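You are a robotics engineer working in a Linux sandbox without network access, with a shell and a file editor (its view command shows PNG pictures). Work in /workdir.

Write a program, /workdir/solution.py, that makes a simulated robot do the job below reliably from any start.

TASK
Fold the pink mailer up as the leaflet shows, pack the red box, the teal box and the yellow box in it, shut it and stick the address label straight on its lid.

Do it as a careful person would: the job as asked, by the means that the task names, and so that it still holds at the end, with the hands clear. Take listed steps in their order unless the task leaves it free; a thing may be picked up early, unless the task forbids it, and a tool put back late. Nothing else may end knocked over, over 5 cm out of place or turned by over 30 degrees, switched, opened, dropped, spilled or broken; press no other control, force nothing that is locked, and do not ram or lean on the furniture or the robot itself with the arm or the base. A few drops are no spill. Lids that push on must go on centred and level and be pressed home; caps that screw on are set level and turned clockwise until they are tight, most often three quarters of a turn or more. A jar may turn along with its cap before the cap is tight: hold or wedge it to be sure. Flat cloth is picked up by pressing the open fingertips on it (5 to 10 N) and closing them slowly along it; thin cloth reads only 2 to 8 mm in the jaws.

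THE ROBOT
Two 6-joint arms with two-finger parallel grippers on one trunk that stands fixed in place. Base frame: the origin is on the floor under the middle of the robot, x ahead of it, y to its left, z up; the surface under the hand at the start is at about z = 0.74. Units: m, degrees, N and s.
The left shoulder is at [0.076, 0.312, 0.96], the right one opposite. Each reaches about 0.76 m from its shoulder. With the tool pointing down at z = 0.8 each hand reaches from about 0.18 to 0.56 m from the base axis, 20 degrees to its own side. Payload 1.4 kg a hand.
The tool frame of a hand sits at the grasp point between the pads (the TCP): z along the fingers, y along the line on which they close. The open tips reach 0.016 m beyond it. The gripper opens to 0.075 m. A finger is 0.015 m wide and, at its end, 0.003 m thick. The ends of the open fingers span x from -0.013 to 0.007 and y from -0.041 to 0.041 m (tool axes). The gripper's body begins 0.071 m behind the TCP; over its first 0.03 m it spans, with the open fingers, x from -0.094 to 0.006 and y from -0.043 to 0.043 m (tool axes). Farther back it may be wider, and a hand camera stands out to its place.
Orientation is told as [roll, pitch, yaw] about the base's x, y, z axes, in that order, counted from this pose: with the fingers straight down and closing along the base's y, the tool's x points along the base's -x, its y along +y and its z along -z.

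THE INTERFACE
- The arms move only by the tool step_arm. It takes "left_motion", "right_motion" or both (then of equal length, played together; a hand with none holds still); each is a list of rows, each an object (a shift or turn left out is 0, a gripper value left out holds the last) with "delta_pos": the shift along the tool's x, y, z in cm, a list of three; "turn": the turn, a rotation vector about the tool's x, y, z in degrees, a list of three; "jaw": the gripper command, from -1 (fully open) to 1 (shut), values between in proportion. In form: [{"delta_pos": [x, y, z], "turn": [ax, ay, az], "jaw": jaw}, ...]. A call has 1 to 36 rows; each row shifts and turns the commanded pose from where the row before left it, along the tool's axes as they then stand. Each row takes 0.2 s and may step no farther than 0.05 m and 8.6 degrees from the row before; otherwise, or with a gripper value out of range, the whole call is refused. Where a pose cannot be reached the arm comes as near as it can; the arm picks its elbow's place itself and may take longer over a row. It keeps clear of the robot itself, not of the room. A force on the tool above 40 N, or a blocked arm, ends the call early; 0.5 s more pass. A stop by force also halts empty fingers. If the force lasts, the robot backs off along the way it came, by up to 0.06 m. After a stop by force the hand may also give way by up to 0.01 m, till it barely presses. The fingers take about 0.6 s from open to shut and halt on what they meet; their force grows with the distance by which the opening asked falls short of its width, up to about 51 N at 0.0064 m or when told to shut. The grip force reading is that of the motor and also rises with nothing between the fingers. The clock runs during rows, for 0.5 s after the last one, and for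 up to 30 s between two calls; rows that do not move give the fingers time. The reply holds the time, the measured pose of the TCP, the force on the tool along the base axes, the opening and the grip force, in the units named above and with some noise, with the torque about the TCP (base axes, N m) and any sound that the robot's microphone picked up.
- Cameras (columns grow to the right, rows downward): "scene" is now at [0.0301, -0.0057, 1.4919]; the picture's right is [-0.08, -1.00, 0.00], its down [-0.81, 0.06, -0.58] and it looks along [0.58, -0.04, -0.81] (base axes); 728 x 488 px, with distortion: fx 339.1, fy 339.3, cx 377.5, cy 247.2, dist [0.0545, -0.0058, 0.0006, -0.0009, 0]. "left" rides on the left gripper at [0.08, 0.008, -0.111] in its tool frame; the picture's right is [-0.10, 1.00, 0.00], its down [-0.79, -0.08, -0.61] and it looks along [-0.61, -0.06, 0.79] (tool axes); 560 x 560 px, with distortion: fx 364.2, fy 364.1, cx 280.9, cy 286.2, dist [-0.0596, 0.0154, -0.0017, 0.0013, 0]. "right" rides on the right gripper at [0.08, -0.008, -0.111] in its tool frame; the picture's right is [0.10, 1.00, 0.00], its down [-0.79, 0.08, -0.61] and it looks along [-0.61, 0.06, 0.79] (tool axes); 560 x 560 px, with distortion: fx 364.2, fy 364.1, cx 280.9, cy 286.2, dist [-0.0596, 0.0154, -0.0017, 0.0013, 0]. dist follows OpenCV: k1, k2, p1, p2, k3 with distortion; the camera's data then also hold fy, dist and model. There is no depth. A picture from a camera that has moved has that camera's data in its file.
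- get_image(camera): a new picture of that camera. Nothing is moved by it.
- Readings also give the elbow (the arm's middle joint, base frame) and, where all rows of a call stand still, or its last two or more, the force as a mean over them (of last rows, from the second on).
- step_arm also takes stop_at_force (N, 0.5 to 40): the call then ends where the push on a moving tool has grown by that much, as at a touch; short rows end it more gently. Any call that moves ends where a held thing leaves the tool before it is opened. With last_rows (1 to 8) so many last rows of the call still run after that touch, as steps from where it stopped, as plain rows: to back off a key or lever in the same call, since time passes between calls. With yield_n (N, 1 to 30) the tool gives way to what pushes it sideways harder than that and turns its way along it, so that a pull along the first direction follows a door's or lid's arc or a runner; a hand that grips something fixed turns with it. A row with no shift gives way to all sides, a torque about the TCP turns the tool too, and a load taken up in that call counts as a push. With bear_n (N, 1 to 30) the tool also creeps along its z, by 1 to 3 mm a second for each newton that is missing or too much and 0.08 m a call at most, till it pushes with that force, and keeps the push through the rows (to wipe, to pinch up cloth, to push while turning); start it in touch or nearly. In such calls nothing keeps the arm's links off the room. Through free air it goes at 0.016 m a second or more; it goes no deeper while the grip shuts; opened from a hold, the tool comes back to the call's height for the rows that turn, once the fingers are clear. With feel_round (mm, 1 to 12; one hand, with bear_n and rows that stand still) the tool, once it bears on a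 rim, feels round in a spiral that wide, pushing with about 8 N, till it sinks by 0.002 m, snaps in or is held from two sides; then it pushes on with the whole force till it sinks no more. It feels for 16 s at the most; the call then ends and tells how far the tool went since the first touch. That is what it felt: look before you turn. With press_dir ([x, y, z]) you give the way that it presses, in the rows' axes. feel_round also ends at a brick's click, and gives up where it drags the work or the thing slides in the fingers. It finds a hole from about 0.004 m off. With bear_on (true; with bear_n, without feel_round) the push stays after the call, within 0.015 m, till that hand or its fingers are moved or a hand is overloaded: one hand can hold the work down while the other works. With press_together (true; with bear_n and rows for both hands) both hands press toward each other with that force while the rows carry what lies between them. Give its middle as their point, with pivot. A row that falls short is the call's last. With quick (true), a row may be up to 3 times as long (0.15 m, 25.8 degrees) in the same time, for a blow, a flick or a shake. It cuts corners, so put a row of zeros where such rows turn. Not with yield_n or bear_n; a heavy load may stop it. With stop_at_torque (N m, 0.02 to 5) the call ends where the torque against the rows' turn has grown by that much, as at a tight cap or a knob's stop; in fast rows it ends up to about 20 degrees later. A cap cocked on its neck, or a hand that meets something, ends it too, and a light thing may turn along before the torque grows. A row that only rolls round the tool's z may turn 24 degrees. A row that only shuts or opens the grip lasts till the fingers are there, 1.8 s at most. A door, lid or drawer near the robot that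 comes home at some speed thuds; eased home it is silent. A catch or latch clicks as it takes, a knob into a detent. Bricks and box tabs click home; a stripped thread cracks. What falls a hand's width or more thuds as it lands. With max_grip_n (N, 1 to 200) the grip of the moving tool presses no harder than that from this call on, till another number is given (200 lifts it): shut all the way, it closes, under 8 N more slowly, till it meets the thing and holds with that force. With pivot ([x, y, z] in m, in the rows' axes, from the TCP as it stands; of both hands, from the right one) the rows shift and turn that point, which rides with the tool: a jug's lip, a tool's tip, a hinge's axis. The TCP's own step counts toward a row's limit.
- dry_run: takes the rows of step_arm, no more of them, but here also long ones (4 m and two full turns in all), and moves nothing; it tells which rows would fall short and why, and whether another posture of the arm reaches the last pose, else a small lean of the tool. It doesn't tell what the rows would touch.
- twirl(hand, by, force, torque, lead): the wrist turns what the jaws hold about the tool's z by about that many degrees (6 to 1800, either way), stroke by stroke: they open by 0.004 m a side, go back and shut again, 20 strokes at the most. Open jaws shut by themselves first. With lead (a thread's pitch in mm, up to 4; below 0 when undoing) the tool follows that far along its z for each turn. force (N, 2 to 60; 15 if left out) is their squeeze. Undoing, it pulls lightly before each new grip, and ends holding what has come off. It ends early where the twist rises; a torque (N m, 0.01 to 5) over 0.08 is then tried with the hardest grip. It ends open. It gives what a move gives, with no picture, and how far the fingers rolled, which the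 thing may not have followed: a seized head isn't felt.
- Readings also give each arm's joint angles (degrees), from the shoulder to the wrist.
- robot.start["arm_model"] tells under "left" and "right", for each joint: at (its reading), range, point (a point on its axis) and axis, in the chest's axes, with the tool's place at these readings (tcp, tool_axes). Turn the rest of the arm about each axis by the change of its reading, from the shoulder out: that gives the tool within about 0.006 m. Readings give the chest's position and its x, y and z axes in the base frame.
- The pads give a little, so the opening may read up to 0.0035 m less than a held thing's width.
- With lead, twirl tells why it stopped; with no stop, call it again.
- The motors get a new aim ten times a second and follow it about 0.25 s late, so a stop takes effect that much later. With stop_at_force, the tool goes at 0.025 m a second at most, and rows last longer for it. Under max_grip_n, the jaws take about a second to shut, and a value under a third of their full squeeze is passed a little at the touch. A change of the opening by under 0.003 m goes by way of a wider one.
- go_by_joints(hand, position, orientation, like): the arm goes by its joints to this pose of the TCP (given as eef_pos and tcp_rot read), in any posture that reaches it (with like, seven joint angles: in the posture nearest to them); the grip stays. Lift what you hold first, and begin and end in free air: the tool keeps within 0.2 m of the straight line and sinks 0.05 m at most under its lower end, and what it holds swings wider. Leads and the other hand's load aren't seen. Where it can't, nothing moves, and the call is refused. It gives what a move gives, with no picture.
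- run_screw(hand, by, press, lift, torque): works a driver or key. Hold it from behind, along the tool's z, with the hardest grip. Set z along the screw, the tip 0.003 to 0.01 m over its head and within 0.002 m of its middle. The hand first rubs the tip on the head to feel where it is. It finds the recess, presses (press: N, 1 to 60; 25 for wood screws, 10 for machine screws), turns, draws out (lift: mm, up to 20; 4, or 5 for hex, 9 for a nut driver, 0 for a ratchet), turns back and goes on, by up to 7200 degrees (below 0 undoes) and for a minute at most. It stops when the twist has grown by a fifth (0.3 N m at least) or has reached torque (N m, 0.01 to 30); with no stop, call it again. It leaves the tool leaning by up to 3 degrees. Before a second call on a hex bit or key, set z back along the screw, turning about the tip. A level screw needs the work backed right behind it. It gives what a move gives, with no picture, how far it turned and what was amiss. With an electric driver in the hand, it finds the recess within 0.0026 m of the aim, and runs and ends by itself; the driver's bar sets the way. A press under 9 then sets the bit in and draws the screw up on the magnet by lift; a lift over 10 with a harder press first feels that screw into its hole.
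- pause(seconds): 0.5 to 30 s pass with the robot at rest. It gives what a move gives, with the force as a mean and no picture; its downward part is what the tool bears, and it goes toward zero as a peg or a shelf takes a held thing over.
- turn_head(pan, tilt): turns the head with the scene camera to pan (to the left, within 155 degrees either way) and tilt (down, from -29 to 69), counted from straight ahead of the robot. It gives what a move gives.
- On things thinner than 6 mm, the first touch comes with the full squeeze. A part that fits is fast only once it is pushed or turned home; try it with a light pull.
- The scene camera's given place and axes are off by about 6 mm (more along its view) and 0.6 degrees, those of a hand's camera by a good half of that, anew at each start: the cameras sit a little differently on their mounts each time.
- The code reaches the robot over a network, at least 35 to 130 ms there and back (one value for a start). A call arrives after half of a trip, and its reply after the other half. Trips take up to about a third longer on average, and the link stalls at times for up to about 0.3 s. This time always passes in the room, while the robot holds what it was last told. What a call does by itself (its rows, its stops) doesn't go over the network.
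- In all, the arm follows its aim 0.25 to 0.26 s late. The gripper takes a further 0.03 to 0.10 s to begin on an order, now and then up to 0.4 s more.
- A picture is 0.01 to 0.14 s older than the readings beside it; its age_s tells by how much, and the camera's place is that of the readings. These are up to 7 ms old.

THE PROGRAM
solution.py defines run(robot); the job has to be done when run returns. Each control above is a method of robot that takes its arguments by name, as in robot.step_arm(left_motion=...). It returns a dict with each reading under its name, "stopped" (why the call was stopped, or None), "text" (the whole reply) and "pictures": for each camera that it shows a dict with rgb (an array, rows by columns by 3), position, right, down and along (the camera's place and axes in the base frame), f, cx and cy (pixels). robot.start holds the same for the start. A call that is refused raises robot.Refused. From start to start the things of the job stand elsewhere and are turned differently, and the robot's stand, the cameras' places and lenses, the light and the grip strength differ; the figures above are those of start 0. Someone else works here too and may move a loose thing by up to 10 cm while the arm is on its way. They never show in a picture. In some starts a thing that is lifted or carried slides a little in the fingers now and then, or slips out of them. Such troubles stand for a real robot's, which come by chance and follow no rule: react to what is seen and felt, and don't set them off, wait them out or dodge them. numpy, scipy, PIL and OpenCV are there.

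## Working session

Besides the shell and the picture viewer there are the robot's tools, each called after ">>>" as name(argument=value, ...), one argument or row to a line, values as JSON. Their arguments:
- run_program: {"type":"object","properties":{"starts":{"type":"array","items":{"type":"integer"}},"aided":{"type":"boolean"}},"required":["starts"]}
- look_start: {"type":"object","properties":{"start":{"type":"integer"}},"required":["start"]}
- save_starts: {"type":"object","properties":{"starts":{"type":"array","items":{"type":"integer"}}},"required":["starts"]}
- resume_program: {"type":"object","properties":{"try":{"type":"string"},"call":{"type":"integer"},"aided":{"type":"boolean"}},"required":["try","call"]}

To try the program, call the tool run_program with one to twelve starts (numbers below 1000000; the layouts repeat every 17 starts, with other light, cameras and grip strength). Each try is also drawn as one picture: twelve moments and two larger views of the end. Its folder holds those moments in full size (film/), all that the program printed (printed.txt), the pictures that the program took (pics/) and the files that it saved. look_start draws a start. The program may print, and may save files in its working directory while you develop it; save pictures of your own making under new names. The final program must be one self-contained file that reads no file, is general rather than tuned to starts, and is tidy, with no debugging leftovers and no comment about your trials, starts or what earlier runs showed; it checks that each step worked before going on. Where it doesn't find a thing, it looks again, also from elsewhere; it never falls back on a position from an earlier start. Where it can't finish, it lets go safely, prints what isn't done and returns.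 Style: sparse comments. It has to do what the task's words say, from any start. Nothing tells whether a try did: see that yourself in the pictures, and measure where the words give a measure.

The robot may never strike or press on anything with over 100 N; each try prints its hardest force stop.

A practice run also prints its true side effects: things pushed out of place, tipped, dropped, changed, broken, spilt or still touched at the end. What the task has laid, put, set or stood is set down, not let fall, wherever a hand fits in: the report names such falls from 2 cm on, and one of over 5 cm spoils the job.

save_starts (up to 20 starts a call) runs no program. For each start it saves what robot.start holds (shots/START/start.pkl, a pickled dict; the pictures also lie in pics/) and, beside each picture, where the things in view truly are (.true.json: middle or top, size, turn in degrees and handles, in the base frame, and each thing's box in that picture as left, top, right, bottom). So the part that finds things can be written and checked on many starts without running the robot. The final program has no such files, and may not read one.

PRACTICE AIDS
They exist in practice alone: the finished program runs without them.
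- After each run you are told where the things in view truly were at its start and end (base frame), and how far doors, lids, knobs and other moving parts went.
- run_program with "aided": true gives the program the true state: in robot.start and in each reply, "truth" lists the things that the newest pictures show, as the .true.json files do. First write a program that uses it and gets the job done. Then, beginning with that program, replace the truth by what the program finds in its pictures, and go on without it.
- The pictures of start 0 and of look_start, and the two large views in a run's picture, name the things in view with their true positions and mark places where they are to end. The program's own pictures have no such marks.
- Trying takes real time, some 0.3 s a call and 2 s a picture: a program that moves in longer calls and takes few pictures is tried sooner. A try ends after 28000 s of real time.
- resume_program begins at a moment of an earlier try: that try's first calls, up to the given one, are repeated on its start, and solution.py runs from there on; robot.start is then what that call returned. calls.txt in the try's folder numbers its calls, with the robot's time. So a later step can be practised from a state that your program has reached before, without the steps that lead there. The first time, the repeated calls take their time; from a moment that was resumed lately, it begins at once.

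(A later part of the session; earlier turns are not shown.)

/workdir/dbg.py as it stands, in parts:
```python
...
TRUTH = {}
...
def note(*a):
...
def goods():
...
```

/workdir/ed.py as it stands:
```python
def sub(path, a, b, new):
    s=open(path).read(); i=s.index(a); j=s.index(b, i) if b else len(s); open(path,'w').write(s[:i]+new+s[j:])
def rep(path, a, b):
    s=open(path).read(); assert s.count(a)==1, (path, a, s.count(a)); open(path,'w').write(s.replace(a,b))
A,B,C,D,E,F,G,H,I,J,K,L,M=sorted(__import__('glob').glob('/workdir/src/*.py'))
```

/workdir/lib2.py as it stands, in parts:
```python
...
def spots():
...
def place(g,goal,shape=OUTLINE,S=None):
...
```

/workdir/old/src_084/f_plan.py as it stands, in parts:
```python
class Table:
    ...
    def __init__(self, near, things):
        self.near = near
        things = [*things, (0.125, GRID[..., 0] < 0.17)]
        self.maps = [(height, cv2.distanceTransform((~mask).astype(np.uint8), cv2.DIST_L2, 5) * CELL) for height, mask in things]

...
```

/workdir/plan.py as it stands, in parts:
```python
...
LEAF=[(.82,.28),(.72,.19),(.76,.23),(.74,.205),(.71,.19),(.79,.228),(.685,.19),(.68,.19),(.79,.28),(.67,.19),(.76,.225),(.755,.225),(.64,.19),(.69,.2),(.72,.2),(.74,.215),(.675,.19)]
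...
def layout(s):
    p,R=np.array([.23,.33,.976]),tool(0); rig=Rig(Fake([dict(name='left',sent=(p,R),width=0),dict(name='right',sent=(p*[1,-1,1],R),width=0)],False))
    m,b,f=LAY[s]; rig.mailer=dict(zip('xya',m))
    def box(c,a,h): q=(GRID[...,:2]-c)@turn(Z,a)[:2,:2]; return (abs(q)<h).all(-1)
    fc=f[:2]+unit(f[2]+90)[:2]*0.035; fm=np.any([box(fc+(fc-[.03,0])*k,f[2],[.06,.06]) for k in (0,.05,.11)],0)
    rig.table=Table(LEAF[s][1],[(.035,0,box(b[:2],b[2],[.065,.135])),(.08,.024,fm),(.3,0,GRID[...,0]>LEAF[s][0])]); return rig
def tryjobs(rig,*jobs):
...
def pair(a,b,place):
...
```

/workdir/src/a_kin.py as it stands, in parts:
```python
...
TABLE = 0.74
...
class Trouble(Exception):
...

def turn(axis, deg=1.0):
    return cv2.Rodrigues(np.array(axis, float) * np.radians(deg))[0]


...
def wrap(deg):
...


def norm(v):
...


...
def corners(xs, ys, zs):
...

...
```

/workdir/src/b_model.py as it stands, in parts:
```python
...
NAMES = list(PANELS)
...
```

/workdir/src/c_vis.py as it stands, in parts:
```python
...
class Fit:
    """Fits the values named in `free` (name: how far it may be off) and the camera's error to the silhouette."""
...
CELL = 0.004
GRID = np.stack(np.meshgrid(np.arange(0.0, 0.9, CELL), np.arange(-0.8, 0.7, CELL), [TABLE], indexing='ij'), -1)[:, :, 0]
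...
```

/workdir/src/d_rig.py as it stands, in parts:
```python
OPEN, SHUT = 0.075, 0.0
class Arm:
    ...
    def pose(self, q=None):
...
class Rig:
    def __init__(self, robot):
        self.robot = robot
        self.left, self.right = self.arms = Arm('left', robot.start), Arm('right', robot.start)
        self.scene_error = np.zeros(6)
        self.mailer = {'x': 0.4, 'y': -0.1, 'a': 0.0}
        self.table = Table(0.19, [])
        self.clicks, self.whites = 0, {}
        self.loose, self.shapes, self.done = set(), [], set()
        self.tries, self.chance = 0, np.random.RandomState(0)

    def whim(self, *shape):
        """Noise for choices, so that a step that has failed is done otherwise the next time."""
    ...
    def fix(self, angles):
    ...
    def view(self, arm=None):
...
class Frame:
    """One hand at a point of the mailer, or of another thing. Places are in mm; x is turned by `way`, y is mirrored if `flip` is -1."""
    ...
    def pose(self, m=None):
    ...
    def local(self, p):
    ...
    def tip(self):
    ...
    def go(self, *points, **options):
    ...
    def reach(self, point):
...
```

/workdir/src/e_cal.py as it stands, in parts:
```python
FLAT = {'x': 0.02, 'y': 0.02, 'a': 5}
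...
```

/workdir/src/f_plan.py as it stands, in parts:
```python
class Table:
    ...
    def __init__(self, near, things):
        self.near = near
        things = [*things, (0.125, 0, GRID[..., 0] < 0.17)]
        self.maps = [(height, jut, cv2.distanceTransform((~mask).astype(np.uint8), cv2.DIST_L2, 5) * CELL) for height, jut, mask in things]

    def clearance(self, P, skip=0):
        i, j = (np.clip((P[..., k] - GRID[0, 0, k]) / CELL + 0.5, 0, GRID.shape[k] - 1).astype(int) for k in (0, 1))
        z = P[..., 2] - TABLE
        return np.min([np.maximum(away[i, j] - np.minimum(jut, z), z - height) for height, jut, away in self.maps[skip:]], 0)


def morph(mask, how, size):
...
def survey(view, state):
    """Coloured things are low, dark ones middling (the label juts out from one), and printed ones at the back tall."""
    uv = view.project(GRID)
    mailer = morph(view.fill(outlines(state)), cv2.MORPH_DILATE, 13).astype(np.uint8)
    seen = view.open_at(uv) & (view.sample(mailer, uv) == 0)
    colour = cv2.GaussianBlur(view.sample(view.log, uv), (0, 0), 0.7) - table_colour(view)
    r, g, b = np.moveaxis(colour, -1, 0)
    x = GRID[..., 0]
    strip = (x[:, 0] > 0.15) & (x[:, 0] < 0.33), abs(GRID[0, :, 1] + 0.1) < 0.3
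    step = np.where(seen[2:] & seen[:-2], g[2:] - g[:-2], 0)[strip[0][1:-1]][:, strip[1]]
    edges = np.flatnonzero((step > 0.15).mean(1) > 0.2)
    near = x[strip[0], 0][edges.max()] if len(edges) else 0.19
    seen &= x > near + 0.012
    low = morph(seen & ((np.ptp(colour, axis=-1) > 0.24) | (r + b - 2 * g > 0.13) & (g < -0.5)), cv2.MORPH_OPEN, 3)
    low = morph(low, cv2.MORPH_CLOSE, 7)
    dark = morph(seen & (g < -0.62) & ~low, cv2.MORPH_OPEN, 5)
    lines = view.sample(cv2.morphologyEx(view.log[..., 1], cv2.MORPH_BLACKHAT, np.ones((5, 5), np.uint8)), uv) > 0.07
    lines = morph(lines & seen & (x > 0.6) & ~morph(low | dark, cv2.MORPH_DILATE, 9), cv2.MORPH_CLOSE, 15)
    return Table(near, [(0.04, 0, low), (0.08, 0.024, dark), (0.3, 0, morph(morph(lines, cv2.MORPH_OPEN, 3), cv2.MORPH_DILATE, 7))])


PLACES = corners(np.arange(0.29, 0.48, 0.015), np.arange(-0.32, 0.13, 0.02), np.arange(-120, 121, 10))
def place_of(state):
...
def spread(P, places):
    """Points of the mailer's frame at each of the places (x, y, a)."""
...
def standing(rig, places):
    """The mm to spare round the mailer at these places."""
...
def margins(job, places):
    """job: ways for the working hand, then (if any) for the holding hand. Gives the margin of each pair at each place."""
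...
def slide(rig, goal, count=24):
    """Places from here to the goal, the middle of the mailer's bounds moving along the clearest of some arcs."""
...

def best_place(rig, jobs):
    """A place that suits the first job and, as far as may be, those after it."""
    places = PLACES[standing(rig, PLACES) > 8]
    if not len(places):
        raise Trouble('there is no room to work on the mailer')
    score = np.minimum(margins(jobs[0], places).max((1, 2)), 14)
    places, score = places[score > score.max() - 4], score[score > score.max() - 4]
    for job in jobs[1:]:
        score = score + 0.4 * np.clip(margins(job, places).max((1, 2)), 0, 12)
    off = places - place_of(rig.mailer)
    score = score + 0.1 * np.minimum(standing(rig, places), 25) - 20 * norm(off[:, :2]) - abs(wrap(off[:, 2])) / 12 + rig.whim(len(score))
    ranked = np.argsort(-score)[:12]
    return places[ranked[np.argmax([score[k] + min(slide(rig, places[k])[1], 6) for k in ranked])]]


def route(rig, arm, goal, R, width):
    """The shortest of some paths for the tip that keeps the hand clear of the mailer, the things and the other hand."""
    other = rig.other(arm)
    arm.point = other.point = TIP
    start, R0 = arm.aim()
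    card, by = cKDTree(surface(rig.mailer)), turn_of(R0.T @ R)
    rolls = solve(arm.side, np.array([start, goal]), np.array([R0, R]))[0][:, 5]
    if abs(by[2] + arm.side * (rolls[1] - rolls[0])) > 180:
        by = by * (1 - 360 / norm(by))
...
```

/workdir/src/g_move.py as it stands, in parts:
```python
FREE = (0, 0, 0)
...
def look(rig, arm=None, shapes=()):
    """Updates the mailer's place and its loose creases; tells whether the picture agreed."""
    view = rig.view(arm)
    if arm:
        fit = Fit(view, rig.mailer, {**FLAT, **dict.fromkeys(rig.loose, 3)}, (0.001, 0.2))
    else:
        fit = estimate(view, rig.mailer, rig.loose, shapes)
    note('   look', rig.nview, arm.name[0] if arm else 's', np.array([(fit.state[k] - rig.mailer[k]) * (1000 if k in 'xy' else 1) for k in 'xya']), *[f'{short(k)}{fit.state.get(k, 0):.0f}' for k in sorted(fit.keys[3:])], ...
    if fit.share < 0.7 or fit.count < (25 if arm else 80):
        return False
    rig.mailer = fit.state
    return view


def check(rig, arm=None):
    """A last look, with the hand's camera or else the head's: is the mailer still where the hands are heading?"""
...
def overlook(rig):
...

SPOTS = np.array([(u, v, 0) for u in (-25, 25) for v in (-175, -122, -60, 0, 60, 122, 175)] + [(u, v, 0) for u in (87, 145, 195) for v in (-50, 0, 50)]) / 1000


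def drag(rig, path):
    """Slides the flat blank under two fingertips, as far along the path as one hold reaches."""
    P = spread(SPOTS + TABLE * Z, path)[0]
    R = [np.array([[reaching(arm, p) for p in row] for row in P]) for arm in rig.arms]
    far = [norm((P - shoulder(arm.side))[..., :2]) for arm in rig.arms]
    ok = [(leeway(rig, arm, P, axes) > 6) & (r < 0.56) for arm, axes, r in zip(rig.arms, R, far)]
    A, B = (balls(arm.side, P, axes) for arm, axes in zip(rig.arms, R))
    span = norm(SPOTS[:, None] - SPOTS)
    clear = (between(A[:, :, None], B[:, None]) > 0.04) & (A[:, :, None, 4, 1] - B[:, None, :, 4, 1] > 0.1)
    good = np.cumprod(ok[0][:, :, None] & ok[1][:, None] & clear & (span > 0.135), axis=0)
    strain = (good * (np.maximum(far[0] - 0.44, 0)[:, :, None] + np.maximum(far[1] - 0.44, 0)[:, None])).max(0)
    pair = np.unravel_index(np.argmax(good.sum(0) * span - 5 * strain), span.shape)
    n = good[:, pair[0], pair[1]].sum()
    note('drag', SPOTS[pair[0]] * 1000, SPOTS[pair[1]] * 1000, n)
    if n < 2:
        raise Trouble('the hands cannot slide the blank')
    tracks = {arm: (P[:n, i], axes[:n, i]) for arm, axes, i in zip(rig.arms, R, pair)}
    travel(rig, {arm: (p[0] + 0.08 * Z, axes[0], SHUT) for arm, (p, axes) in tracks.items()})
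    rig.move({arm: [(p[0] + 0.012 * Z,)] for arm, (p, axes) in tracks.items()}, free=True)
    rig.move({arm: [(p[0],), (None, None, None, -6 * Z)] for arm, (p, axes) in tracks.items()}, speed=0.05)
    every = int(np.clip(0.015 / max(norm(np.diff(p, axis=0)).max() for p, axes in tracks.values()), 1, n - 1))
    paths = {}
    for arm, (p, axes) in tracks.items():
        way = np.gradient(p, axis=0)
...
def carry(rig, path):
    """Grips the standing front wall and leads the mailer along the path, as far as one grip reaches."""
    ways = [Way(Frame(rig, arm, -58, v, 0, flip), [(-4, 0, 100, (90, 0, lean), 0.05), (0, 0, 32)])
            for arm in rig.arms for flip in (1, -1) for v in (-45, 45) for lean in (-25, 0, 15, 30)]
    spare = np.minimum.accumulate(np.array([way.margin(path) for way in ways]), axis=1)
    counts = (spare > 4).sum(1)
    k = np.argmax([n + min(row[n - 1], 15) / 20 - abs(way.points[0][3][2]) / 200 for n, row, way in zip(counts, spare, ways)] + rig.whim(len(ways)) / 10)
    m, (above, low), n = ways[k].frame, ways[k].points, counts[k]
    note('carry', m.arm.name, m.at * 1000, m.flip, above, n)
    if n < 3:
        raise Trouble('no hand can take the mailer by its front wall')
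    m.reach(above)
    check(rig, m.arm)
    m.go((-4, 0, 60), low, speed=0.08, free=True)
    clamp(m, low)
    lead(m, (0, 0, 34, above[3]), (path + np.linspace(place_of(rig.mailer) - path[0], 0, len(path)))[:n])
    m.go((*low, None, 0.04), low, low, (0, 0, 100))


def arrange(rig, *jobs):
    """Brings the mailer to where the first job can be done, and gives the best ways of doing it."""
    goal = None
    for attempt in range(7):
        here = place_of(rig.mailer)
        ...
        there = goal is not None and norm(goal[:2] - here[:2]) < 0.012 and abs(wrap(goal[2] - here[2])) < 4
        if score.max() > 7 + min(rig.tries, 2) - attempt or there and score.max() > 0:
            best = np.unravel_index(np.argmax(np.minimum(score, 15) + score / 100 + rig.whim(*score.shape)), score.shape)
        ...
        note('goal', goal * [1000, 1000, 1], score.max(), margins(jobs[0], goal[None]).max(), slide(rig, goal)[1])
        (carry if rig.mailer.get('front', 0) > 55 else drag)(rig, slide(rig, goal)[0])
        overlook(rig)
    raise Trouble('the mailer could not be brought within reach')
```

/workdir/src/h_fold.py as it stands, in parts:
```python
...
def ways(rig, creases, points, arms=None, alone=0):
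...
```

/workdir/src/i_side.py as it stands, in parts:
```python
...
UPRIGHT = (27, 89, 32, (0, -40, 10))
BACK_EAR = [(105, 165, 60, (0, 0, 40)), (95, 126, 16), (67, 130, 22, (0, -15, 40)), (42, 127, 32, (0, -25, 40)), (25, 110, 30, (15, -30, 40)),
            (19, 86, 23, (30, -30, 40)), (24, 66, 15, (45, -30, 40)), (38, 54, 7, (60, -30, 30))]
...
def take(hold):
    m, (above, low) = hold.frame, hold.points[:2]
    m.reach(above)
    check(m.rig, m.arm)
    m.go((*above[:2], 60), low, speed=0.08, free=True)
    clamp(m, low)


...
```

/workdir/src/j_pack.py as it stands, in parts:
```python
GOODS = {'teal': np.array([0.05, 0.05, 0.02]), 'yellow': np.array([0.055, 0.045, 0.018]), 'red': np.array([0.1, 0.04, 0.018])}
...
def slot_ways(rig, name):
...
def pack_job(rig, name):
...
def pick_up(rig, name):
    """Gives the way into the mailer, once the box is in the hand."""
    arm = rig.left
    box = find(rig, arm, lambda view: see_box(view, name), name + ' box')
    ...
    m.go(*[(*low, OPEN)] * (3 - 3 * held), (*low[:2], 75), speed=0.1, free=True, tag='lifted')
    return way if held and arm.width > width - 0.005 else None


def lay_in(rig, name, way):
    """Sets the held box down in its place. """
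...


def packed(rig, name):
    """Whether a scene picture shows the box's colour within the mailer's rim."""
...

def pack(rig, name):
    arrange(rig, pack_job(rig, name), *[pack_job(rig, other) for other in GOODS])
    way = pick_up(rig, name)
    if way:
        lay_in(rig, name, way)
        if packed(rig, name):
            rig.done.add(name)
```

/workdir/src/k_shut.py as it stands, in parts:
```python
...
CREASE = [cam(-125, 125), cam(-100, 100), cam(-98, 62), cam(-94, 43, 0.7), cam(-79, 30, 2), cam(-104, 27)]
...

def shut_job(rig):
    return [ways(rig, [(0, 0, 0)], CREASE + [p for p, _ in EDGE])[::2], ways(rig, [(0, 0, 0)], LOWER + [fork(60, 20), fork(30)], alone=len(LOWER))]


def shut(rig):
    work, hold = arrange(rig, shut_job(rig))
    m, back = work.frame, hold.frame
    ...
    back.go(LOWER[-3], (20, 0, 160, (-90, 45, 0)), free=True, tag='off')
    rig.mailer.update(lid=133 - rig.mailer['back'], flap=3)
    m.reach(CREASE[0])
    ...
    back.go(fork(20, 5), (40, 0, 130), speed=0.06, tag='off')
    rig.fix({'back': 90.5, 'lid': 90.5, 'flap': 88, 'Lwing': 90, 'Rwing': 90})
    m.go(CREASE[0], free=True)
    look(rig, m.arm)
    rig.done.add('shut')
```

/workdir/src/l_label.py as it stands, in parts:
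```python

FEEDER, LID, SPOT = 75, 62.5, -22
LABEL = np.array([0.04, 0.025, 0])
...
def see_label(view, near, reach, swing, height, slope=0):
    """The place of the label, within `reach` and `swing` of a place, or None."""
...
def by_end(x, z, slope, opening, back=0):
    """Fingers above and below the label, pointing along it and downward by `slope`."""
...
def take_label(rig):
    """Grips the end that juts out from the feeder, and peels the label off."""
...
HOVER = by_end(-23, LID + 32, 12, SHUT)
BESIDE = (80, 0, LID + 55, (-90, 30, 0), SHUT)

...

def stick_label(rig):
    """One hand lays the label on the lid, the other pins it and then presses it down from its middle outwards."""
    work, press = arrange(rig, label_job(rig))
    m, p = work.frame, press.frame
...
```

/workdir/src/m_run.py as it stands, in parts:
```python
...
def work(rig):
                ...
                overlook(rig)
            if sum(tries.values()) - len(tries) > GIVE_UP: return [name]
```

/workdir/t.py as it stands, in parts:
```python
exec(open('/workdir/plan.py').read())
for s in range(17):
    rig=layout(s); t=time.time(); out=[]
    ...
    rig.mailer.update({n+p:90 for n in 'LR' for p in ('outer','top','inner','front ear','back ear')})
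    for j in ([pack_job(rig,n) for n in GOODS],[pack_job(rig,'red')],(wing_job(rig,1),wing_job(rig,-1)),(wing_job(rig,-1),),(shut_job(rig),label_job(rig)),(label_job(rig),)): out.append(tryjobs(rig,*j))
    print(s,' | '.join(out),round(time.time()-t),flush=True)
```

View /workdir/start0/pics/000_scene.png

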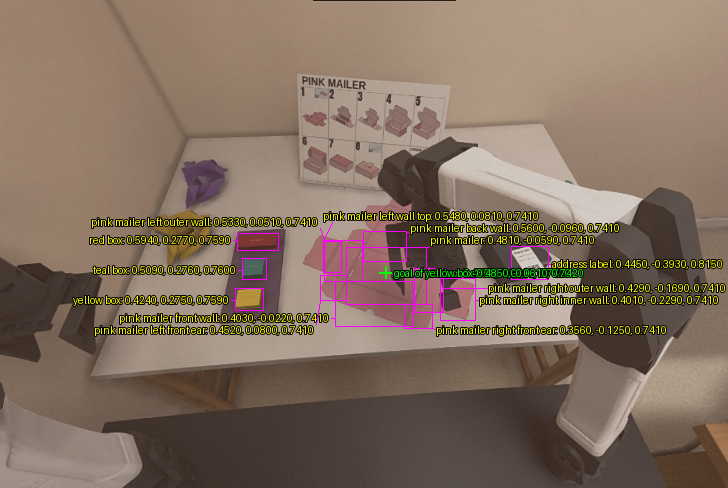

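```bash
cd /workdir && python3 - <<'E'
from ed import *
rep(F,"things = [*things, (0.125, 0, GRID[..., 0] < 0.17)]","things = [*things, (0.125, GRID[..., 0] < 0.17)]")
rep(F,"[(height, jut, cv2.distanceTransform((~mask).astype(np.uint8), cv2.DIST_L2, 5) * CELL) for height, jut, mask in things]","[(height, cv2.distanceTransform((~mask).astype(np.uint8), cv2.DIST_L2, 5) * CELL) for height, mask in things]")
rep(F,"np.maximum(away[i, j] - np.minimum(jut, z), z - height) for height, jut, away in","np.maximum(away[i, j], z - height) for height, away in")
rep(F,"[(0.04, 0, low), (0.08, 0.024, dark), (0.3, 0, morph(","[(0.04, low), (0.08, dark | np.roll(dark, -6, 0)), (0.3, morph(")
rep(F,"""SPOTS = np.array([(u, v, 0) for u in (-25, 25) for v in (-175, -122, -60, 0, 60, 122, 175)] + [(u, v, 0) for u in (87, 145, 195) for v in (-50, 0, 50)]) / 1000


def drag(rig, path):
    \"\"\"Slides the flat blank under two fingertips, as far along the path as one hold reaches.\"\"\"
    P = spread(SPOTS + TABLE * Z, path)[0]""","""LID = 62.5
ON_BLANK = np.vstack([corners((-25, 25), (-175, -122, -60, 0, 60, 122, 175), (0,)), corners((87, 145, 195), (-50, 0, 50), (0,))]) / 1000
ON_LID = corners((-36, 0, 38), (-68, 68), (LID,)) / 1000


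def drag(rig, path, spots):
    \"\"\"Slides the mailer under two fingertips, as far along the path as one hold reaches.\"\"\"
    P = spread(spots + TABLE * Z, path)[0]""")
rep(F,"span = norm(SPOTS[:, None] - SPOTS)","span = norm(spots[:, None] - spots)")
rep(F,"note('drag', SPOTS[pair[0]] * 1000, SPOTS[pair[1]] * 1000, n)","note('drag', spots[pair[0]] * 1000, spots[pair[1]] * 1000, n)")
rep(F,"the hands cannot slide the blank","the hands cannot slide the mailer")
rep(F,"""        (carry if rig.mailer.get('front', 0) > 55 else drag)(rig, slide(rig, goal)[0])
""","""        if rig.mailer.get('front', 0) > 55 and rig.mailer['back'] + rig.mailer['lid'] < 120:
            carry(rig, slide(rig, goal)[0])
        else:
            drag(rig, slide(rig, goal)[0], ON_LID if 'shut' in rig.done else ON_BLANK)
""")
rep(D,"self.mailer = {'x': 0.4, 'y': -0.1, 'a': 0.0}","self.mailer = {**dict.fromkeys(NAMES[1:], 0), 'x': 0.4, 'y': -0.1, 'a': 0.0}")
rep(I,"BACK_EAR = [(105, 165, 60, (0, 0, 40))","BACK_EAR = [(108, 148, 70, (0, 0, 40))")
rep(L,"FEEDER, LID, SPOT = 75, 62.5, -22","FEEDER, SPOT = 75, -22")
rep(K,"    work, hold = arrange(rig, shut_job(rig))","    if not rig.tries:\n        with suppress(Trouble):\n            arrange(rig, label_job(rig), shut_job(rig))\n    work, hold = arrange(rig, shut_job(rig), label_job(rig))")
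sub(L,"BESIDE = (80","def stick_label","""

def dab(u, heading, lean=15):
    hand = heading, lean, 0
    return [(u, 0, LID + 7, hand, SHUT, FREE), (u, 0, LID - 1, None, None, (0, 0, -5)), (u, 0, LID - 1), (u, 0, LID + 7, None, None, FREE)]


def label_job(rig):
    return [ways(rig, [(0, SPOT, 0)], [HOVER, by_end(-25, LID + 5, 18, SHUT), by_end(-80, LID + 9, 18, SHUT)], [rig.right]),
            [way for heading in (-90, -125) for way in ways(
                rig, [(0, SPOT, 0)], [dab(-40, heading)[0], (80, 0, LID + 55, (heading, 30, 0), SHUT), dab(0, heading, 30)[0]], [rig.left], 1)]]


""")
rep('plan.py',"[(.035,0,box(b[:2],b[2],[.065,.135])),(.08,.024,fm),(.3,0,GRID[...,0]>LEAF[s][0])]","[(.04,box(b[:2],b[2],[.065,.135])),(.08,fm|np.roll(fm,-6,0)),(.3,GRID[...,0]>LEAF[s][0])]")
rep('plan.py',"rig.mailer=dict(zip('xya',m))","rig.mailer.update(zip('xya',m))")
rep('t.py',"(shut_job(rig),label_job(rig)),(label_job(rig),)","(label_job(rig),shut_job(rig)),(shut_job(rig),label_job(rig)),(label_job(rig),)")
E
sed -i 's/for s in range(17)/for s in map(int,sys.argv[1:])/' t.py; (python3 t.py 0 1 2 3 4 5 6 7 > tmp/o1 &  python3 t.py 8 9 10 11 12 13 14 15 16 > tmp/o2; wait); cat tmp/o1 tmp/o2
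```

```text
Traceback (most recent call last):
  File "<stdin>", line 6, in <module>
  File "/workdir/ed.py", line 4, in rep
    s=open(path).read(); assert s.count(a)==1, (path, a, s.count(a)); open(path,'w').write(s.replace(a,b))
                                ^^^^^^^^^^^^^
AssertionError: ('/workdir/src/f_plan.py', 'SPOTS = np.array([(u, v, 0) for u in (-25, 25) for v in (-175, -122, -60, 0, 60, 122, 175)] + [(u, v, 0) for u in (87, 145, 195) for v in (-50, 0, 50)]) / 1000\n\n\ndef drag(rig, path):\n    """Slides the flat blank under two fingertips, as far along the path as one hold reaches."""\n    P = spread(SPOTS + TABLE * Z, path)[0]', 0)
Traceback (most recent call last):
  File "/workdir/t.py", line 3, in <module>
    rig=layout(s); t=time.time(); out=[]
  File "<string>", line 10, in layout
  File "/workdir/src/f_plan.py", line 9, in __init__
    self.maps = [(height, cv2.distanceTransform((~mask).astype(np.uint8), cv2.DIST_L2, 5) * CELL) for height, mask in things]
                                                                                                      ^^^^^^^^^^^^
ValueError: too many values to unpack (expected 2)
Traceback (most recent call last):
  File "/workdir/t.py", line 3, in <module>
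    rig=layout(s); t=time.time(); out=[]
  File "<string>", line 10, in layout
  File "/workdir/src/f_plan.py", line 9, in __init__
    self.maps = [(height, cv2.distanceTransform((~mask).astype(np.uint8), cv2.DIST_L2, 5) * CELL) for height, mask in things]
                                                                                                      ^^^^^^^^^^^^
ValueError: too many values to unpack (expected 2)
```

```bash
cd /workdir && python3 - <<'E'
from ed import *
rep(G,"""SPOTS = np.array([(u, v, 0) for u in (-25, 25) for v in (-175, -122, -60, 0, 60, 122, 175)] + [(u, v, 0) for u in (87, 145, 195) for v in (-50, 0, 50)]) / 1000


def drag(rig, path):
    \"\"\"Slides the flat blank under two fingertips, as far along the path as one hold reaches.\"\"\"
    P = spread(SPOTS + TABLE * Z, path)[0]""","""LID = 62.5
ON_BLANK = np.vstack([corners((-25, 25), (-175, -122, -60, 0, 60, 122, 175), (0,)), corners((87, 145, 195), (-50, 0, 50), (0,))]) / 1000
ON_LID = corners((-36, 0, 38), (-69, 69), (LID,)) / 1000


def drag(rig, path, spots):
    \"\"\"Slides the mailer under two fingertips, as far along the path as one hold reaches.\"\"\"
    P = spread(spots + TABLE * Z, path)[0]""")
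rep(G,"span = norm(SPOTS[:, None] - SPOTS)","span = norm(spots[:, None] - spots)")
rep(G,"note('drag', SPOTS[pair[0]] * 1000, SPOTS[pair[1]] * 1000, n)","note('drag', spots[pair[0]] * 1000, spots[pair[1]] * 1000, n)")
rep(G,"the hands cannot slide the blank","the hands cannot slide the mailer")
rep(G,"""        (carry if rig.mailer.get('front', 0) > 55 else drag)(rig, slide(rig, goal)[0])
""","""        if rig.mailer['front'] > 55 and 'shut' not in rig.done:
            carry(rig, slide(rig, goal)[0])
        else:
            drag(rig, slide(rig, goal)[0], ON_LID if 'shut' in rig.done else ON_BLANK)
""")
rep(D,"self.mailer = {'x': 0.4, 'y': -0.1, 'a': 0.0}","self.mailer = {**dict.fromkeys(NAMES[1:], 0), 'x': 0.4, 'y': -0.1, 'a': 0.0}")
rep(I,"BACK_EAR = [(105, 165, 60, (0, 0, 40))","BACK_EAR = [(108, 148, 70, (0, 0, 40))")
rep(L,"FEEDER, LID, SPOT = 75, 62.5, -22","FEEDER, SPOT = 75, -22")
rep(K,"    work, hold = arrange(rig, shut_job(rig))","    if not rig.tries:\n        with suppress(Trouble):\n            arrange(rig, label_job(rig), shut_job(rig))\n    work, hold = arrange(rig, shut_job(rig), label_job(rig))")
sub(L,"BESIDE = (80","def stick_label","""

def dab(u, heading, lean=15):
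    hand = heading, lean, 0
    return [(u, 0, LID + 7, hand, SHUT, FREE), (u, 0, LID - 1, None, None, (0, 0, -5)), (u, 0, LID - 1), (u, 0, LID + 7, None, None, FREE)]


def label_job(rig):
    return [ways(rig, [(0, SPOT, 0)], [HOVER, by_end(-25, LID + 5, 18, SHUT), by_end(-80, LID + 9, 18, SHUT)], [rig.right]),
            [way for heading in (-90, -125) for way in ways(
                rig, [(0, SPOT, 0)], [dab(-40, heading)[0], (80, 0, LID + 55, (heading, 30, 0), SHUT), dab(0, heading, 30)[0]], [rig.left], 1)]]


""")
rep('plan.py',"[(.035,0,box(b[:2],b[2],[.065,.135])),(.08,.024,fm),(.3,0,GRID[...,0]>LEAF[s][0])]","[(.04,box(b[:2],b[2],[.065,.135])),(.08,fm|np.roll(fm,-6,0)),(.3,GRID[...,0]>LEAF[s][0])]")
rep('plan.py',"rig.mailer=dict(zip('xya',m))","rig.mailer.update(zip('xya',m))")
rep('t.py',"(shut_job(rig),label_job(rig)),(label_job(rig),)","(label_job(rig),shut_job(rig)),(shut_job(rig),label_job(rig)),(label_job(rig),)")
E
(python3 t.py 0 1 2 3 4 5 6 7 > tmp/o1 &  python3 t.py 8 9 10 11 12 13 14 15 16 > tmp/o2; wait); cat tmp/o1 tmp/o2 | sed -E 's/\([-0-9]+\)>//g'
```

```text
0 20 | 395,60,-80 m12 s8 | 410,-80,0 m15 s12 | 470,-40,-10 m12 s12 | 12 | 470,-60,0 m14 s12 | 36 | 11 | 365,0,0 m15 s12 | 14 | 395,0,80 m17 s12 | 12 | 17 3
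1 380,-140,-40 m17 s12 | 410,-80,-90 m15 s12 | 410,-120,0 m15 s12 | 440,-100,-20 m15 s12 | 12 | 440,-140,-10 m14 s12 | 395,-120,-10 m44 s12 | 20 | 335,-100,-10 m16 s12 | 13 | 335,-80,80 m15 s12 | 12 | 15 4
2 410,20,-110 m14 s12 | 425,80,-70 m11 s12 | 455,-40,10 m14 s12 | 455,0,-10 m15 s12 | 12 | 470,0,10 m13 s12 | 62 | 40 | 16 | 470,0,-10 m14 s12 | 440,40,90 m16 s12 | 12 | 16 3
3 410,-280,100 m13 s8 | 440,-100,-90 m11 s0 | 365,-240,0 m8 s12 | 470,-180,-20 m10 s12 | 410,-220,-30 m9 s12 | 395,-200,-20 m14 s12 | 365,-140,-20 m34 s12 | 12 | 320,-120,-10 m15 s12 | 10 | 320,-80,80 m15 s12 | 12 | 15 3
4 395,-60,30 m17 s8 | 425,40,-70 m12 s12 | 410,-80,0 m15 s12 | 470,-40,-10 m12 s12 | 12 | 470,-60,0 m14 s12 | 36 | 11 | 365,0,0 m15 s12 | 14 | 365,0,80 m16 s12 | 12 | 16 3
5 17 | 425,-40,-90 m15 s12 | 395,-180,0 m13 s12 | 395,-160,0 m-0 s12 | 7 | 8 | 380,-140,0 m21 s12 | 30 | 28 | 380,-140,-20 m16 s12 | 350,-60,80 m17 s12 | 12 | 17 2
6 380,-160,-40 m17 s12 | 440,-60,-90 m16 s12 | 395,-180,0 m13 s12 | 470,-160,-20 m10 s12 | 12 | 455,-160,-10 m15 s12 | 395,-120,-10 m44 s12 | 20 | 335,-100,-10 m16 s12 | 13 | 335,-80,80 m15 s12 | 12 | 15 3
7 380,-220,-40 m15 s12 | 410,-120,-90 m14 s12 | 395,-200,0 m10 s12 | 470,-180,-20 m10 s12 | 10 | 395,-200,-20 m14 s12 | 365,-140,-20 m34 s12 | 12 | 335,-100,-10 m16 s12 | 13 | 335,-80,80 m15 s12 | 12 | 15 3
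8 12 | 440,-40,-90 m14 s12 | 410,-140,0 m14 s12 | 470,-120,-20 m16 s12 | 470,-140,-20 m14 s12 | 470,-140,-10 m15 s12 | 410,-100,-10 m53 s12 | 21 | 350,-20,0 m17 s12 | 13 | 395,0,80 m17 s12 | 12 | 17 3
9 380,-160,-40 m17 s12 | 410,20,-70 m15 s12 | 395,-120,0 m13 s12 | 440,-100,-20 m15 s12 | 12 | 440,-140,-10 m14 s12 | 395,-120,-10 m44 s12 | 20 | 335,-100,-10 m16 s12 | 13 | 335,-80,80 m15 s12 | 12 | 15 4
10 22 | 395,-80,70 m6 s0 | 470,20,10 m4 s12 | 425,40,0 m8 s12 | 8 | 440,20,10 m13 s12 | 61 | 46 | 17 | 440,20,-10 m14 s12 | 350,60,80 m15 s12 | 12 | 15 2
11 410,-40,-30 m15 s12 | 410,40,-70 m17 s12 | 410,-80,0 m15 s12 | 470,-20,-10 m15 s12 | 14 | 470,-60,0 m14 s12 | 36 | 11 | 365,0,0 m15 s12 | 15 | 365,0,80 m17 s12 | 12 | 17 4
12 380,-140,-50 m15 s8 | 410,-100,-90 m16 s12 | 380,-180,0 m9 s8 | 470,-180,-20 m10 s12 | 10 | 425,-180,-10 m13 s12 | 380,-140,-10 m34 s12 | 17 | 335,-100,-10 m15 s12 | 13 | 335,-80,80 m15 s12 | 12 | 15 3
13 395,-200,40 m13 s12 | 425,-100,-90 m16 s12 | 395,-160,0 m13 s12 | 470,-140,-20 m14 s12 | 8 | 455,-160,-10 m15 s12 | 395,-120,-10 m44 s12 | 20 | 335,-100,-10 m16 s12 | 13 | 335,-80,80 m15 s12 | 12 | 15 3
14 380,-180,-40 m17 s12 | 440,-80,-90 m14 s12 | 410,-120,0 m15 s12 | 455,-120,-20 m15 s12 | 14 | 455,-140,-10 m15 s12 | 410,-100,-10 m53 s12 | 21 | 335,-100,-10 m16 s12 | 13 | 335,-80,80 m15 s12 | 12 | 15 4
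15 395,-100,-30 m14 s12 | 410,-60,-90 m14 s12 | 410,-120,0 m15 s12 | 440,-100,-20 m15 s12 | 12 | 440,-140,-10 m14 s12 | 395,-120,-10 m44 s12 | 20 | 335,-100,-10 m16 s12 | 13 | 335,-80,80 m15 s12 | 12 | 15 4
16 15 | 410,-20,-90 m16 s12 | 395,-140,0 m13 s12 | 470,-120,-20 m16 s12 | 15 | 470,-140,-10 m15 s12 | 410,-100,-10 m53 s12 | 21 | 335,-100,-10 m16 s12 | 13 | 335,-60,80 m17 s12 | 12 | 17 3
```

```bash
cd /workdir && python3 - <<'E'
from ed import *
sub(F,"def best_place","def route","""def best_place(rig, jobs):
    \"\"\"A place that suits the first job and, as far as may be, those after it, and that is easy to get to.\"\"\"
    places = PLACES[standing(rig, PLACES) > 8]
    if not len(places):
        raise Trouble('there is no room to work on the mailer')
    margin = margins(jobs[0], places).max((1, 2))
    ok = margin >= min(margin.max(), 12) / 3 - 0.5
    places, score = places[ok], np.interp(margin[ok], [0, 7, 14], [0, 16, 22])
    for job in jobs[1:]:
        score = score + 0.5 * np.clip(margins(job, places).max((1, 2)), 0, 10)
    off = places - place_of(rig.mailer)
    score = score + 0.1 * np.minimum(standing(rig, places), 25) - 20 * norm(off[:, :2]) - abs(wrap(off[:, 2])) / 15 + rig.whim(len(score))
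    ranked = np.argsort(-score)
    ranked = np.union1d(ranked[:6], ranked[np.unique(places[ranked, 2], return_index=True)[1]])
    return places[max(ranked, key=lambda k: score[k] + 1.5 * min(slide(rig, places[k])[1], 7))]


""")
rep(F,"ok = margin >= min(margin.max(), 12) / 3 - 0.5","ok = margin >= min(margin.max() - 2, 4)")
rep(G,"""        if rig.mailer['front'] > 55 and 'shut' not in rig.done:
            carry(rig, slide(rig, goal)[0])
        else:
            drag(rig, slide(rig, goal)[0], ON_LID if 'shut' in rig.done else ON_BLANK)
""","""        if rig.mailer['front'] > 55 and not covered(rig):
            carry(rig, slide(rig, goal)[0])
        else:
            drag(rig, slide(rig, goal)[0], ON_LID if covered(rig) else ON_BLANK)
""")
rep(G,"def arrange(rig, *jobs):","""def covered(rig):
    return rig.mailer['back'] + rig.mailer['lid'] > 118


def arrange(rig, *jobs):""")
rep(G,"for arm in rig.arms for flip in (1, -1) for v in (-45, 45) for lean in (-25, 0, 15, 30)]","for arm in rig.arms if not arm.load for flip in (1, -1) for v in (-45, 45) for lean in (-25, 0, 15, 30)]")
rep(G,"""    P = spread(spots + TABLE * Z, path)[0]
""","""    if any(arm.load for arm in rig.arms):
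        raise Trouble('no hand is free to slide the mailer')
    P = spread(spots + TABLE * Z, path)[0]
""")
rep(G,"""        fit = Fit(view, rig.mailer, {**FLAT, **dict.fromkeys(rig.loose, 3)}, (0.001, 0.2))
""","""        fits = [Fit(view, {**rig.mailer, **shape}, {**FLAT, **dict.fromkeys(rig.loose, 3), **dict.fromkeys(shape, 7)}, (0.001, 0.2)) for shape in shapes or [{}]]
        fit = max(fits, key=lambda fit: fit.share * fit.count ** 0.5)
""")
rep(K,"""    rig.fix({'back': 90.5, 'lid': 90.5, 'flap': 88, 'Lwing': 90, 'Rwing': 90})
    m.go(CREASE[0], free=True)
    look(rig, m.arm)
    rig.done.add('shut')
""","""    rig.fix({**CLOSED, 'lid': 48, 'flap': 58})
    m.go(CREASE[0], free=True)
    if look(rig, m.arm, [{'lid': CLOSED['lid'], 'flap': CLOSED['flap']}, {'lid': 70, 'flap': 70}, {'lid': 48, 'flap': 58}]) and rig.mailer['lid'] > 84:
        rig.fix(CLOSED)
        rig.done.add('shut')
""")
rep(K,"def shut_job(rig):","CLOSED = {'back': 90.5, 'lid': 90.5, 'flap': 88, 'Lwing': 90, 'Rwing': 90}\n\n\ndef shut_job(rig):")
rep(K,"51))]\n\n\nCLOSED","51))]\nCLOSED")
rep(K,"    if not rig.tries:\n","    if not covered(rig):\n")
rep(K,"rig.mailer.update(lid=133 - rig.mailer['back'], flap=3)","rig.mailer.update(lid=133 - rig.mailer['back'])\n    rig.loose.update(['lid', 'flap'])")
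sub(L,"def stick_label",None,'''def line_up(rig, m):
    """Holds the label over its place, and gives the frame in which the hand must go down to lay it there."""
    goal = np.array([*m.pose()[0][:2], rig.mailer['a']])
    lay = Frame(rig, m.arm, flip=m.flip, thing=dict(zip('xya', goal)))
    for _ in range(3):
        lay.go(HOVER, speed=0.05, free=True)
        held = see_label(rig.view(), goal, 0.025, 16, lay.tip()[2] - 8, 17)
        note(goods())
        if not held:
            m.arm.load = 0
            raise Trouble('the label is not in the hand')
        off = place_of(held) - goal
        note('   off', off * [1000, 1000, 1])
        lay.thing = dict(zip('xya', place_of(lay.thing) - off))
        if norm(off * [1000, 1000, 2]) < 4.5:
            break
    return lay


def stick_label(rig):
    """One hand lays the label on the lid, the other pins it and then presses it down from its middle outwards."""
    work, press = arrange(rig, label_job(rig))
    m, p, beside = work.frame, press.frame, press.points[1]
    heading = beside[3][0]
    if not m.arm.load:
        take_label(rig)
        look(rig)
    m.reach(by_end(-23, LID + 55, 12, SHUT))
    check(rig)
    lay = line_up(rig, m)
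    p.reach(beside)
    lay.go(HOVER, by_end(-23, LID + 18, 14, SHUT), by_end(-24, LID + 6, 18, SHUT), speed=0.04, tag='lay')
    note(goods())
    p.go((20, 0, LID + 25), dab(20, heading, 30)[0], free=True)
    for u in (20, 10):
        p.go(*dab(u, heading, 30), speed=0.05)
    p.go(*dab(0, heading, 30)[:3], speed=0.05, tag='dab')
    lay.go(by_end(-24, LID + 10, 18, 0.01), by_end(-24, LID + 10, 18, 0.01), by_end(-70, LID + 10, 18, 0.01), speed=0.03, tag='out')
    m.arm.load = 0
    rig.done.add('laid')
    lay.go(by_end(-130, LID + 50, 25, 0.01))
    p.go(dab(0, heading, 30)[3], dab(0, heading)[0], speed=0.05, free=True)
    note(TRUTH.get('address label'), goods())
    for u in (*range(2, 40, 5), *range(-2, -40, -5)):
        p.go(*dab(u, heading)[:3], speed=0.05, tag='dab')
        p.go(dab(u, heading)[3], speed=0.05)
    p.go(beside, free=True)
    note(TRUTH.get('address label'), goods())
    rig.view(p.arm)
    overlook(rig)
    stuck = see_label(rig.view(), np.array([*m.pose()[0][:2], rig.mailer['a']]), 0.025, 16, LID)
    if stuck: note('   stuck', m.local(np.array([stuck['x'], stuck['y'], TABLE])), stuck['a'] - rig.mailer['a'], goods())
    if not stuck or abs(stuck['a'] - rig.mailer['a']) > 6:
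        raise Hopeless('the label does not lie straight on the lid')
    rig.done.add('label')
''')
rep(L,"    rig.done.add('laid')\n","")
rep(A,"def turn(axis","class Hopeless(Trouble):\n    pass\n\n\ndef turn(axis")
rep(M,"            if sum(tries.values())","            if isinstance(trouble, Hopeless):\n                tries[name] = 6\n            if sum(tries.values())")
sub(J,"def pack(rig, name):",None,'''def pack(rig, name):
    if not rig.left.load:
        arrange(rig, pack_job(rig, name), *[pack_job(rig, other) for other in GOODS])
        pick_up(rig, name)
    if rig.left.load:
        lay_in(rig, name)
        if packed(rig, name):
            rig.done.add(name)
''')
rep(J,'''    """Gives the way into the mailer, once the box is in the hand."""\n''',"")
rep(J,"    return way if held and arm.width > width - 0.005 else None\n","""    if held and arm.width > width - 0.005:
        size = min((GOODS[name], GOODS[name][[1, 0, 2]]), key=lambda size: abs(size[1] - width))
        arm.load, rig.carried = size[0] / 2, (size, way.points[0][3])
""")
sub(J,"def lay_in","    m.reach(above)\n    if arm.width",'''def lay_in(rig, name):
    """Sets the held box down in its place."""
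    size, hand = rig.carried
    look(rig)
    way = arrange(rig, [[way for way in slot_ways(rig, name) if way.points[0][3] == hand]], least=1)[0]
    m, arm, above = way.frame, way.arm, way.points[0]
    width, depth = size[1], size[hand[0] // 90 % 2] * 1000
''')
rep(G,"def arrange(rig, *jobs):","def arrange(rig, *jobs, least=7):")
rep(G,"score.max() > 7 + min(rig.tries, 2) - attempt or","score.max() > max(least + min(rig.tries, 2) - attempt, 0) or")
rep(L,"    work, press = arrange(rig, label_job(rig))","    work, press = arrange(rig, label_job(rig), least=-2 if rig.right.load else 4)")
rep(D,"self.loose, self.shapes, self.done = set(), [], set()","self.loose, self.shapes, self.done, self.carried = set(), [], set(), None")
E
grep -n "\.get('" src/*.py | cut -c1-140; ./mk; python3 t.py 3 5 10 | sed -E 's/\([-0-9]+\)>//g'
```

```text
src/c_vis.py:8:        self.K = np.array([[pic['f'], 0, pic['cx']], [0, pic.get('fy', pic['f']), pic['cy']], [0, 0, 1.0]])
src/c_vis.py:9:        self.D = np.array(pic.get('dist', [0] * 5), float)
src/h_fold.py:113:    m, flat = work.frame, rig.mailer.get('back', 0) < 20
src/l_label.py:117:    note(TRUTH.get('address label'), goods())
src/l_label.py:122:    note(TRUTH.get('address label'), goods())
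undefined STATE in restore
unused ['LABEL', 'inner_finger', 'on_lid', 'sys']
twice {'Rig'}
06:54:31
3 410,-280,100 m13 s8 | 410,-100,-80 m7 s4 | 365,-240,0 m8 s12 | 470,-180,-20 m10 s12 | 410,-220,-30 m9 s12 | 395,-200,-20 m14 s12 | 365,-140,-20 m34 s12 | 12 | 320,-120,-10 m15 s12 | 10 | 320,-80,80 m15 s12 | 12 | 15 3
5 17 | 425,-40,-90 m15 s12 | 395,-180,0 m13 s12 | 395,-160,0 m-0 s12 | 7 | 8 | 380,-140,0 m21 s12 | 30 | 28 | 380,-140,-20 m16 s12 | 350,-60,80 m17 s12 | 12 | 17 3
10 22 | 395,-80,70 m6 s0 | 335,-140,-10 m6 s0 | 380,60,0 m9 s8 | 9 | 440,20,10 m13 s12 | 61 | 46 | 17 | 440,20,-10 m14 s12 | 350,60,80 m15 s12 | 12 | 15 2
```

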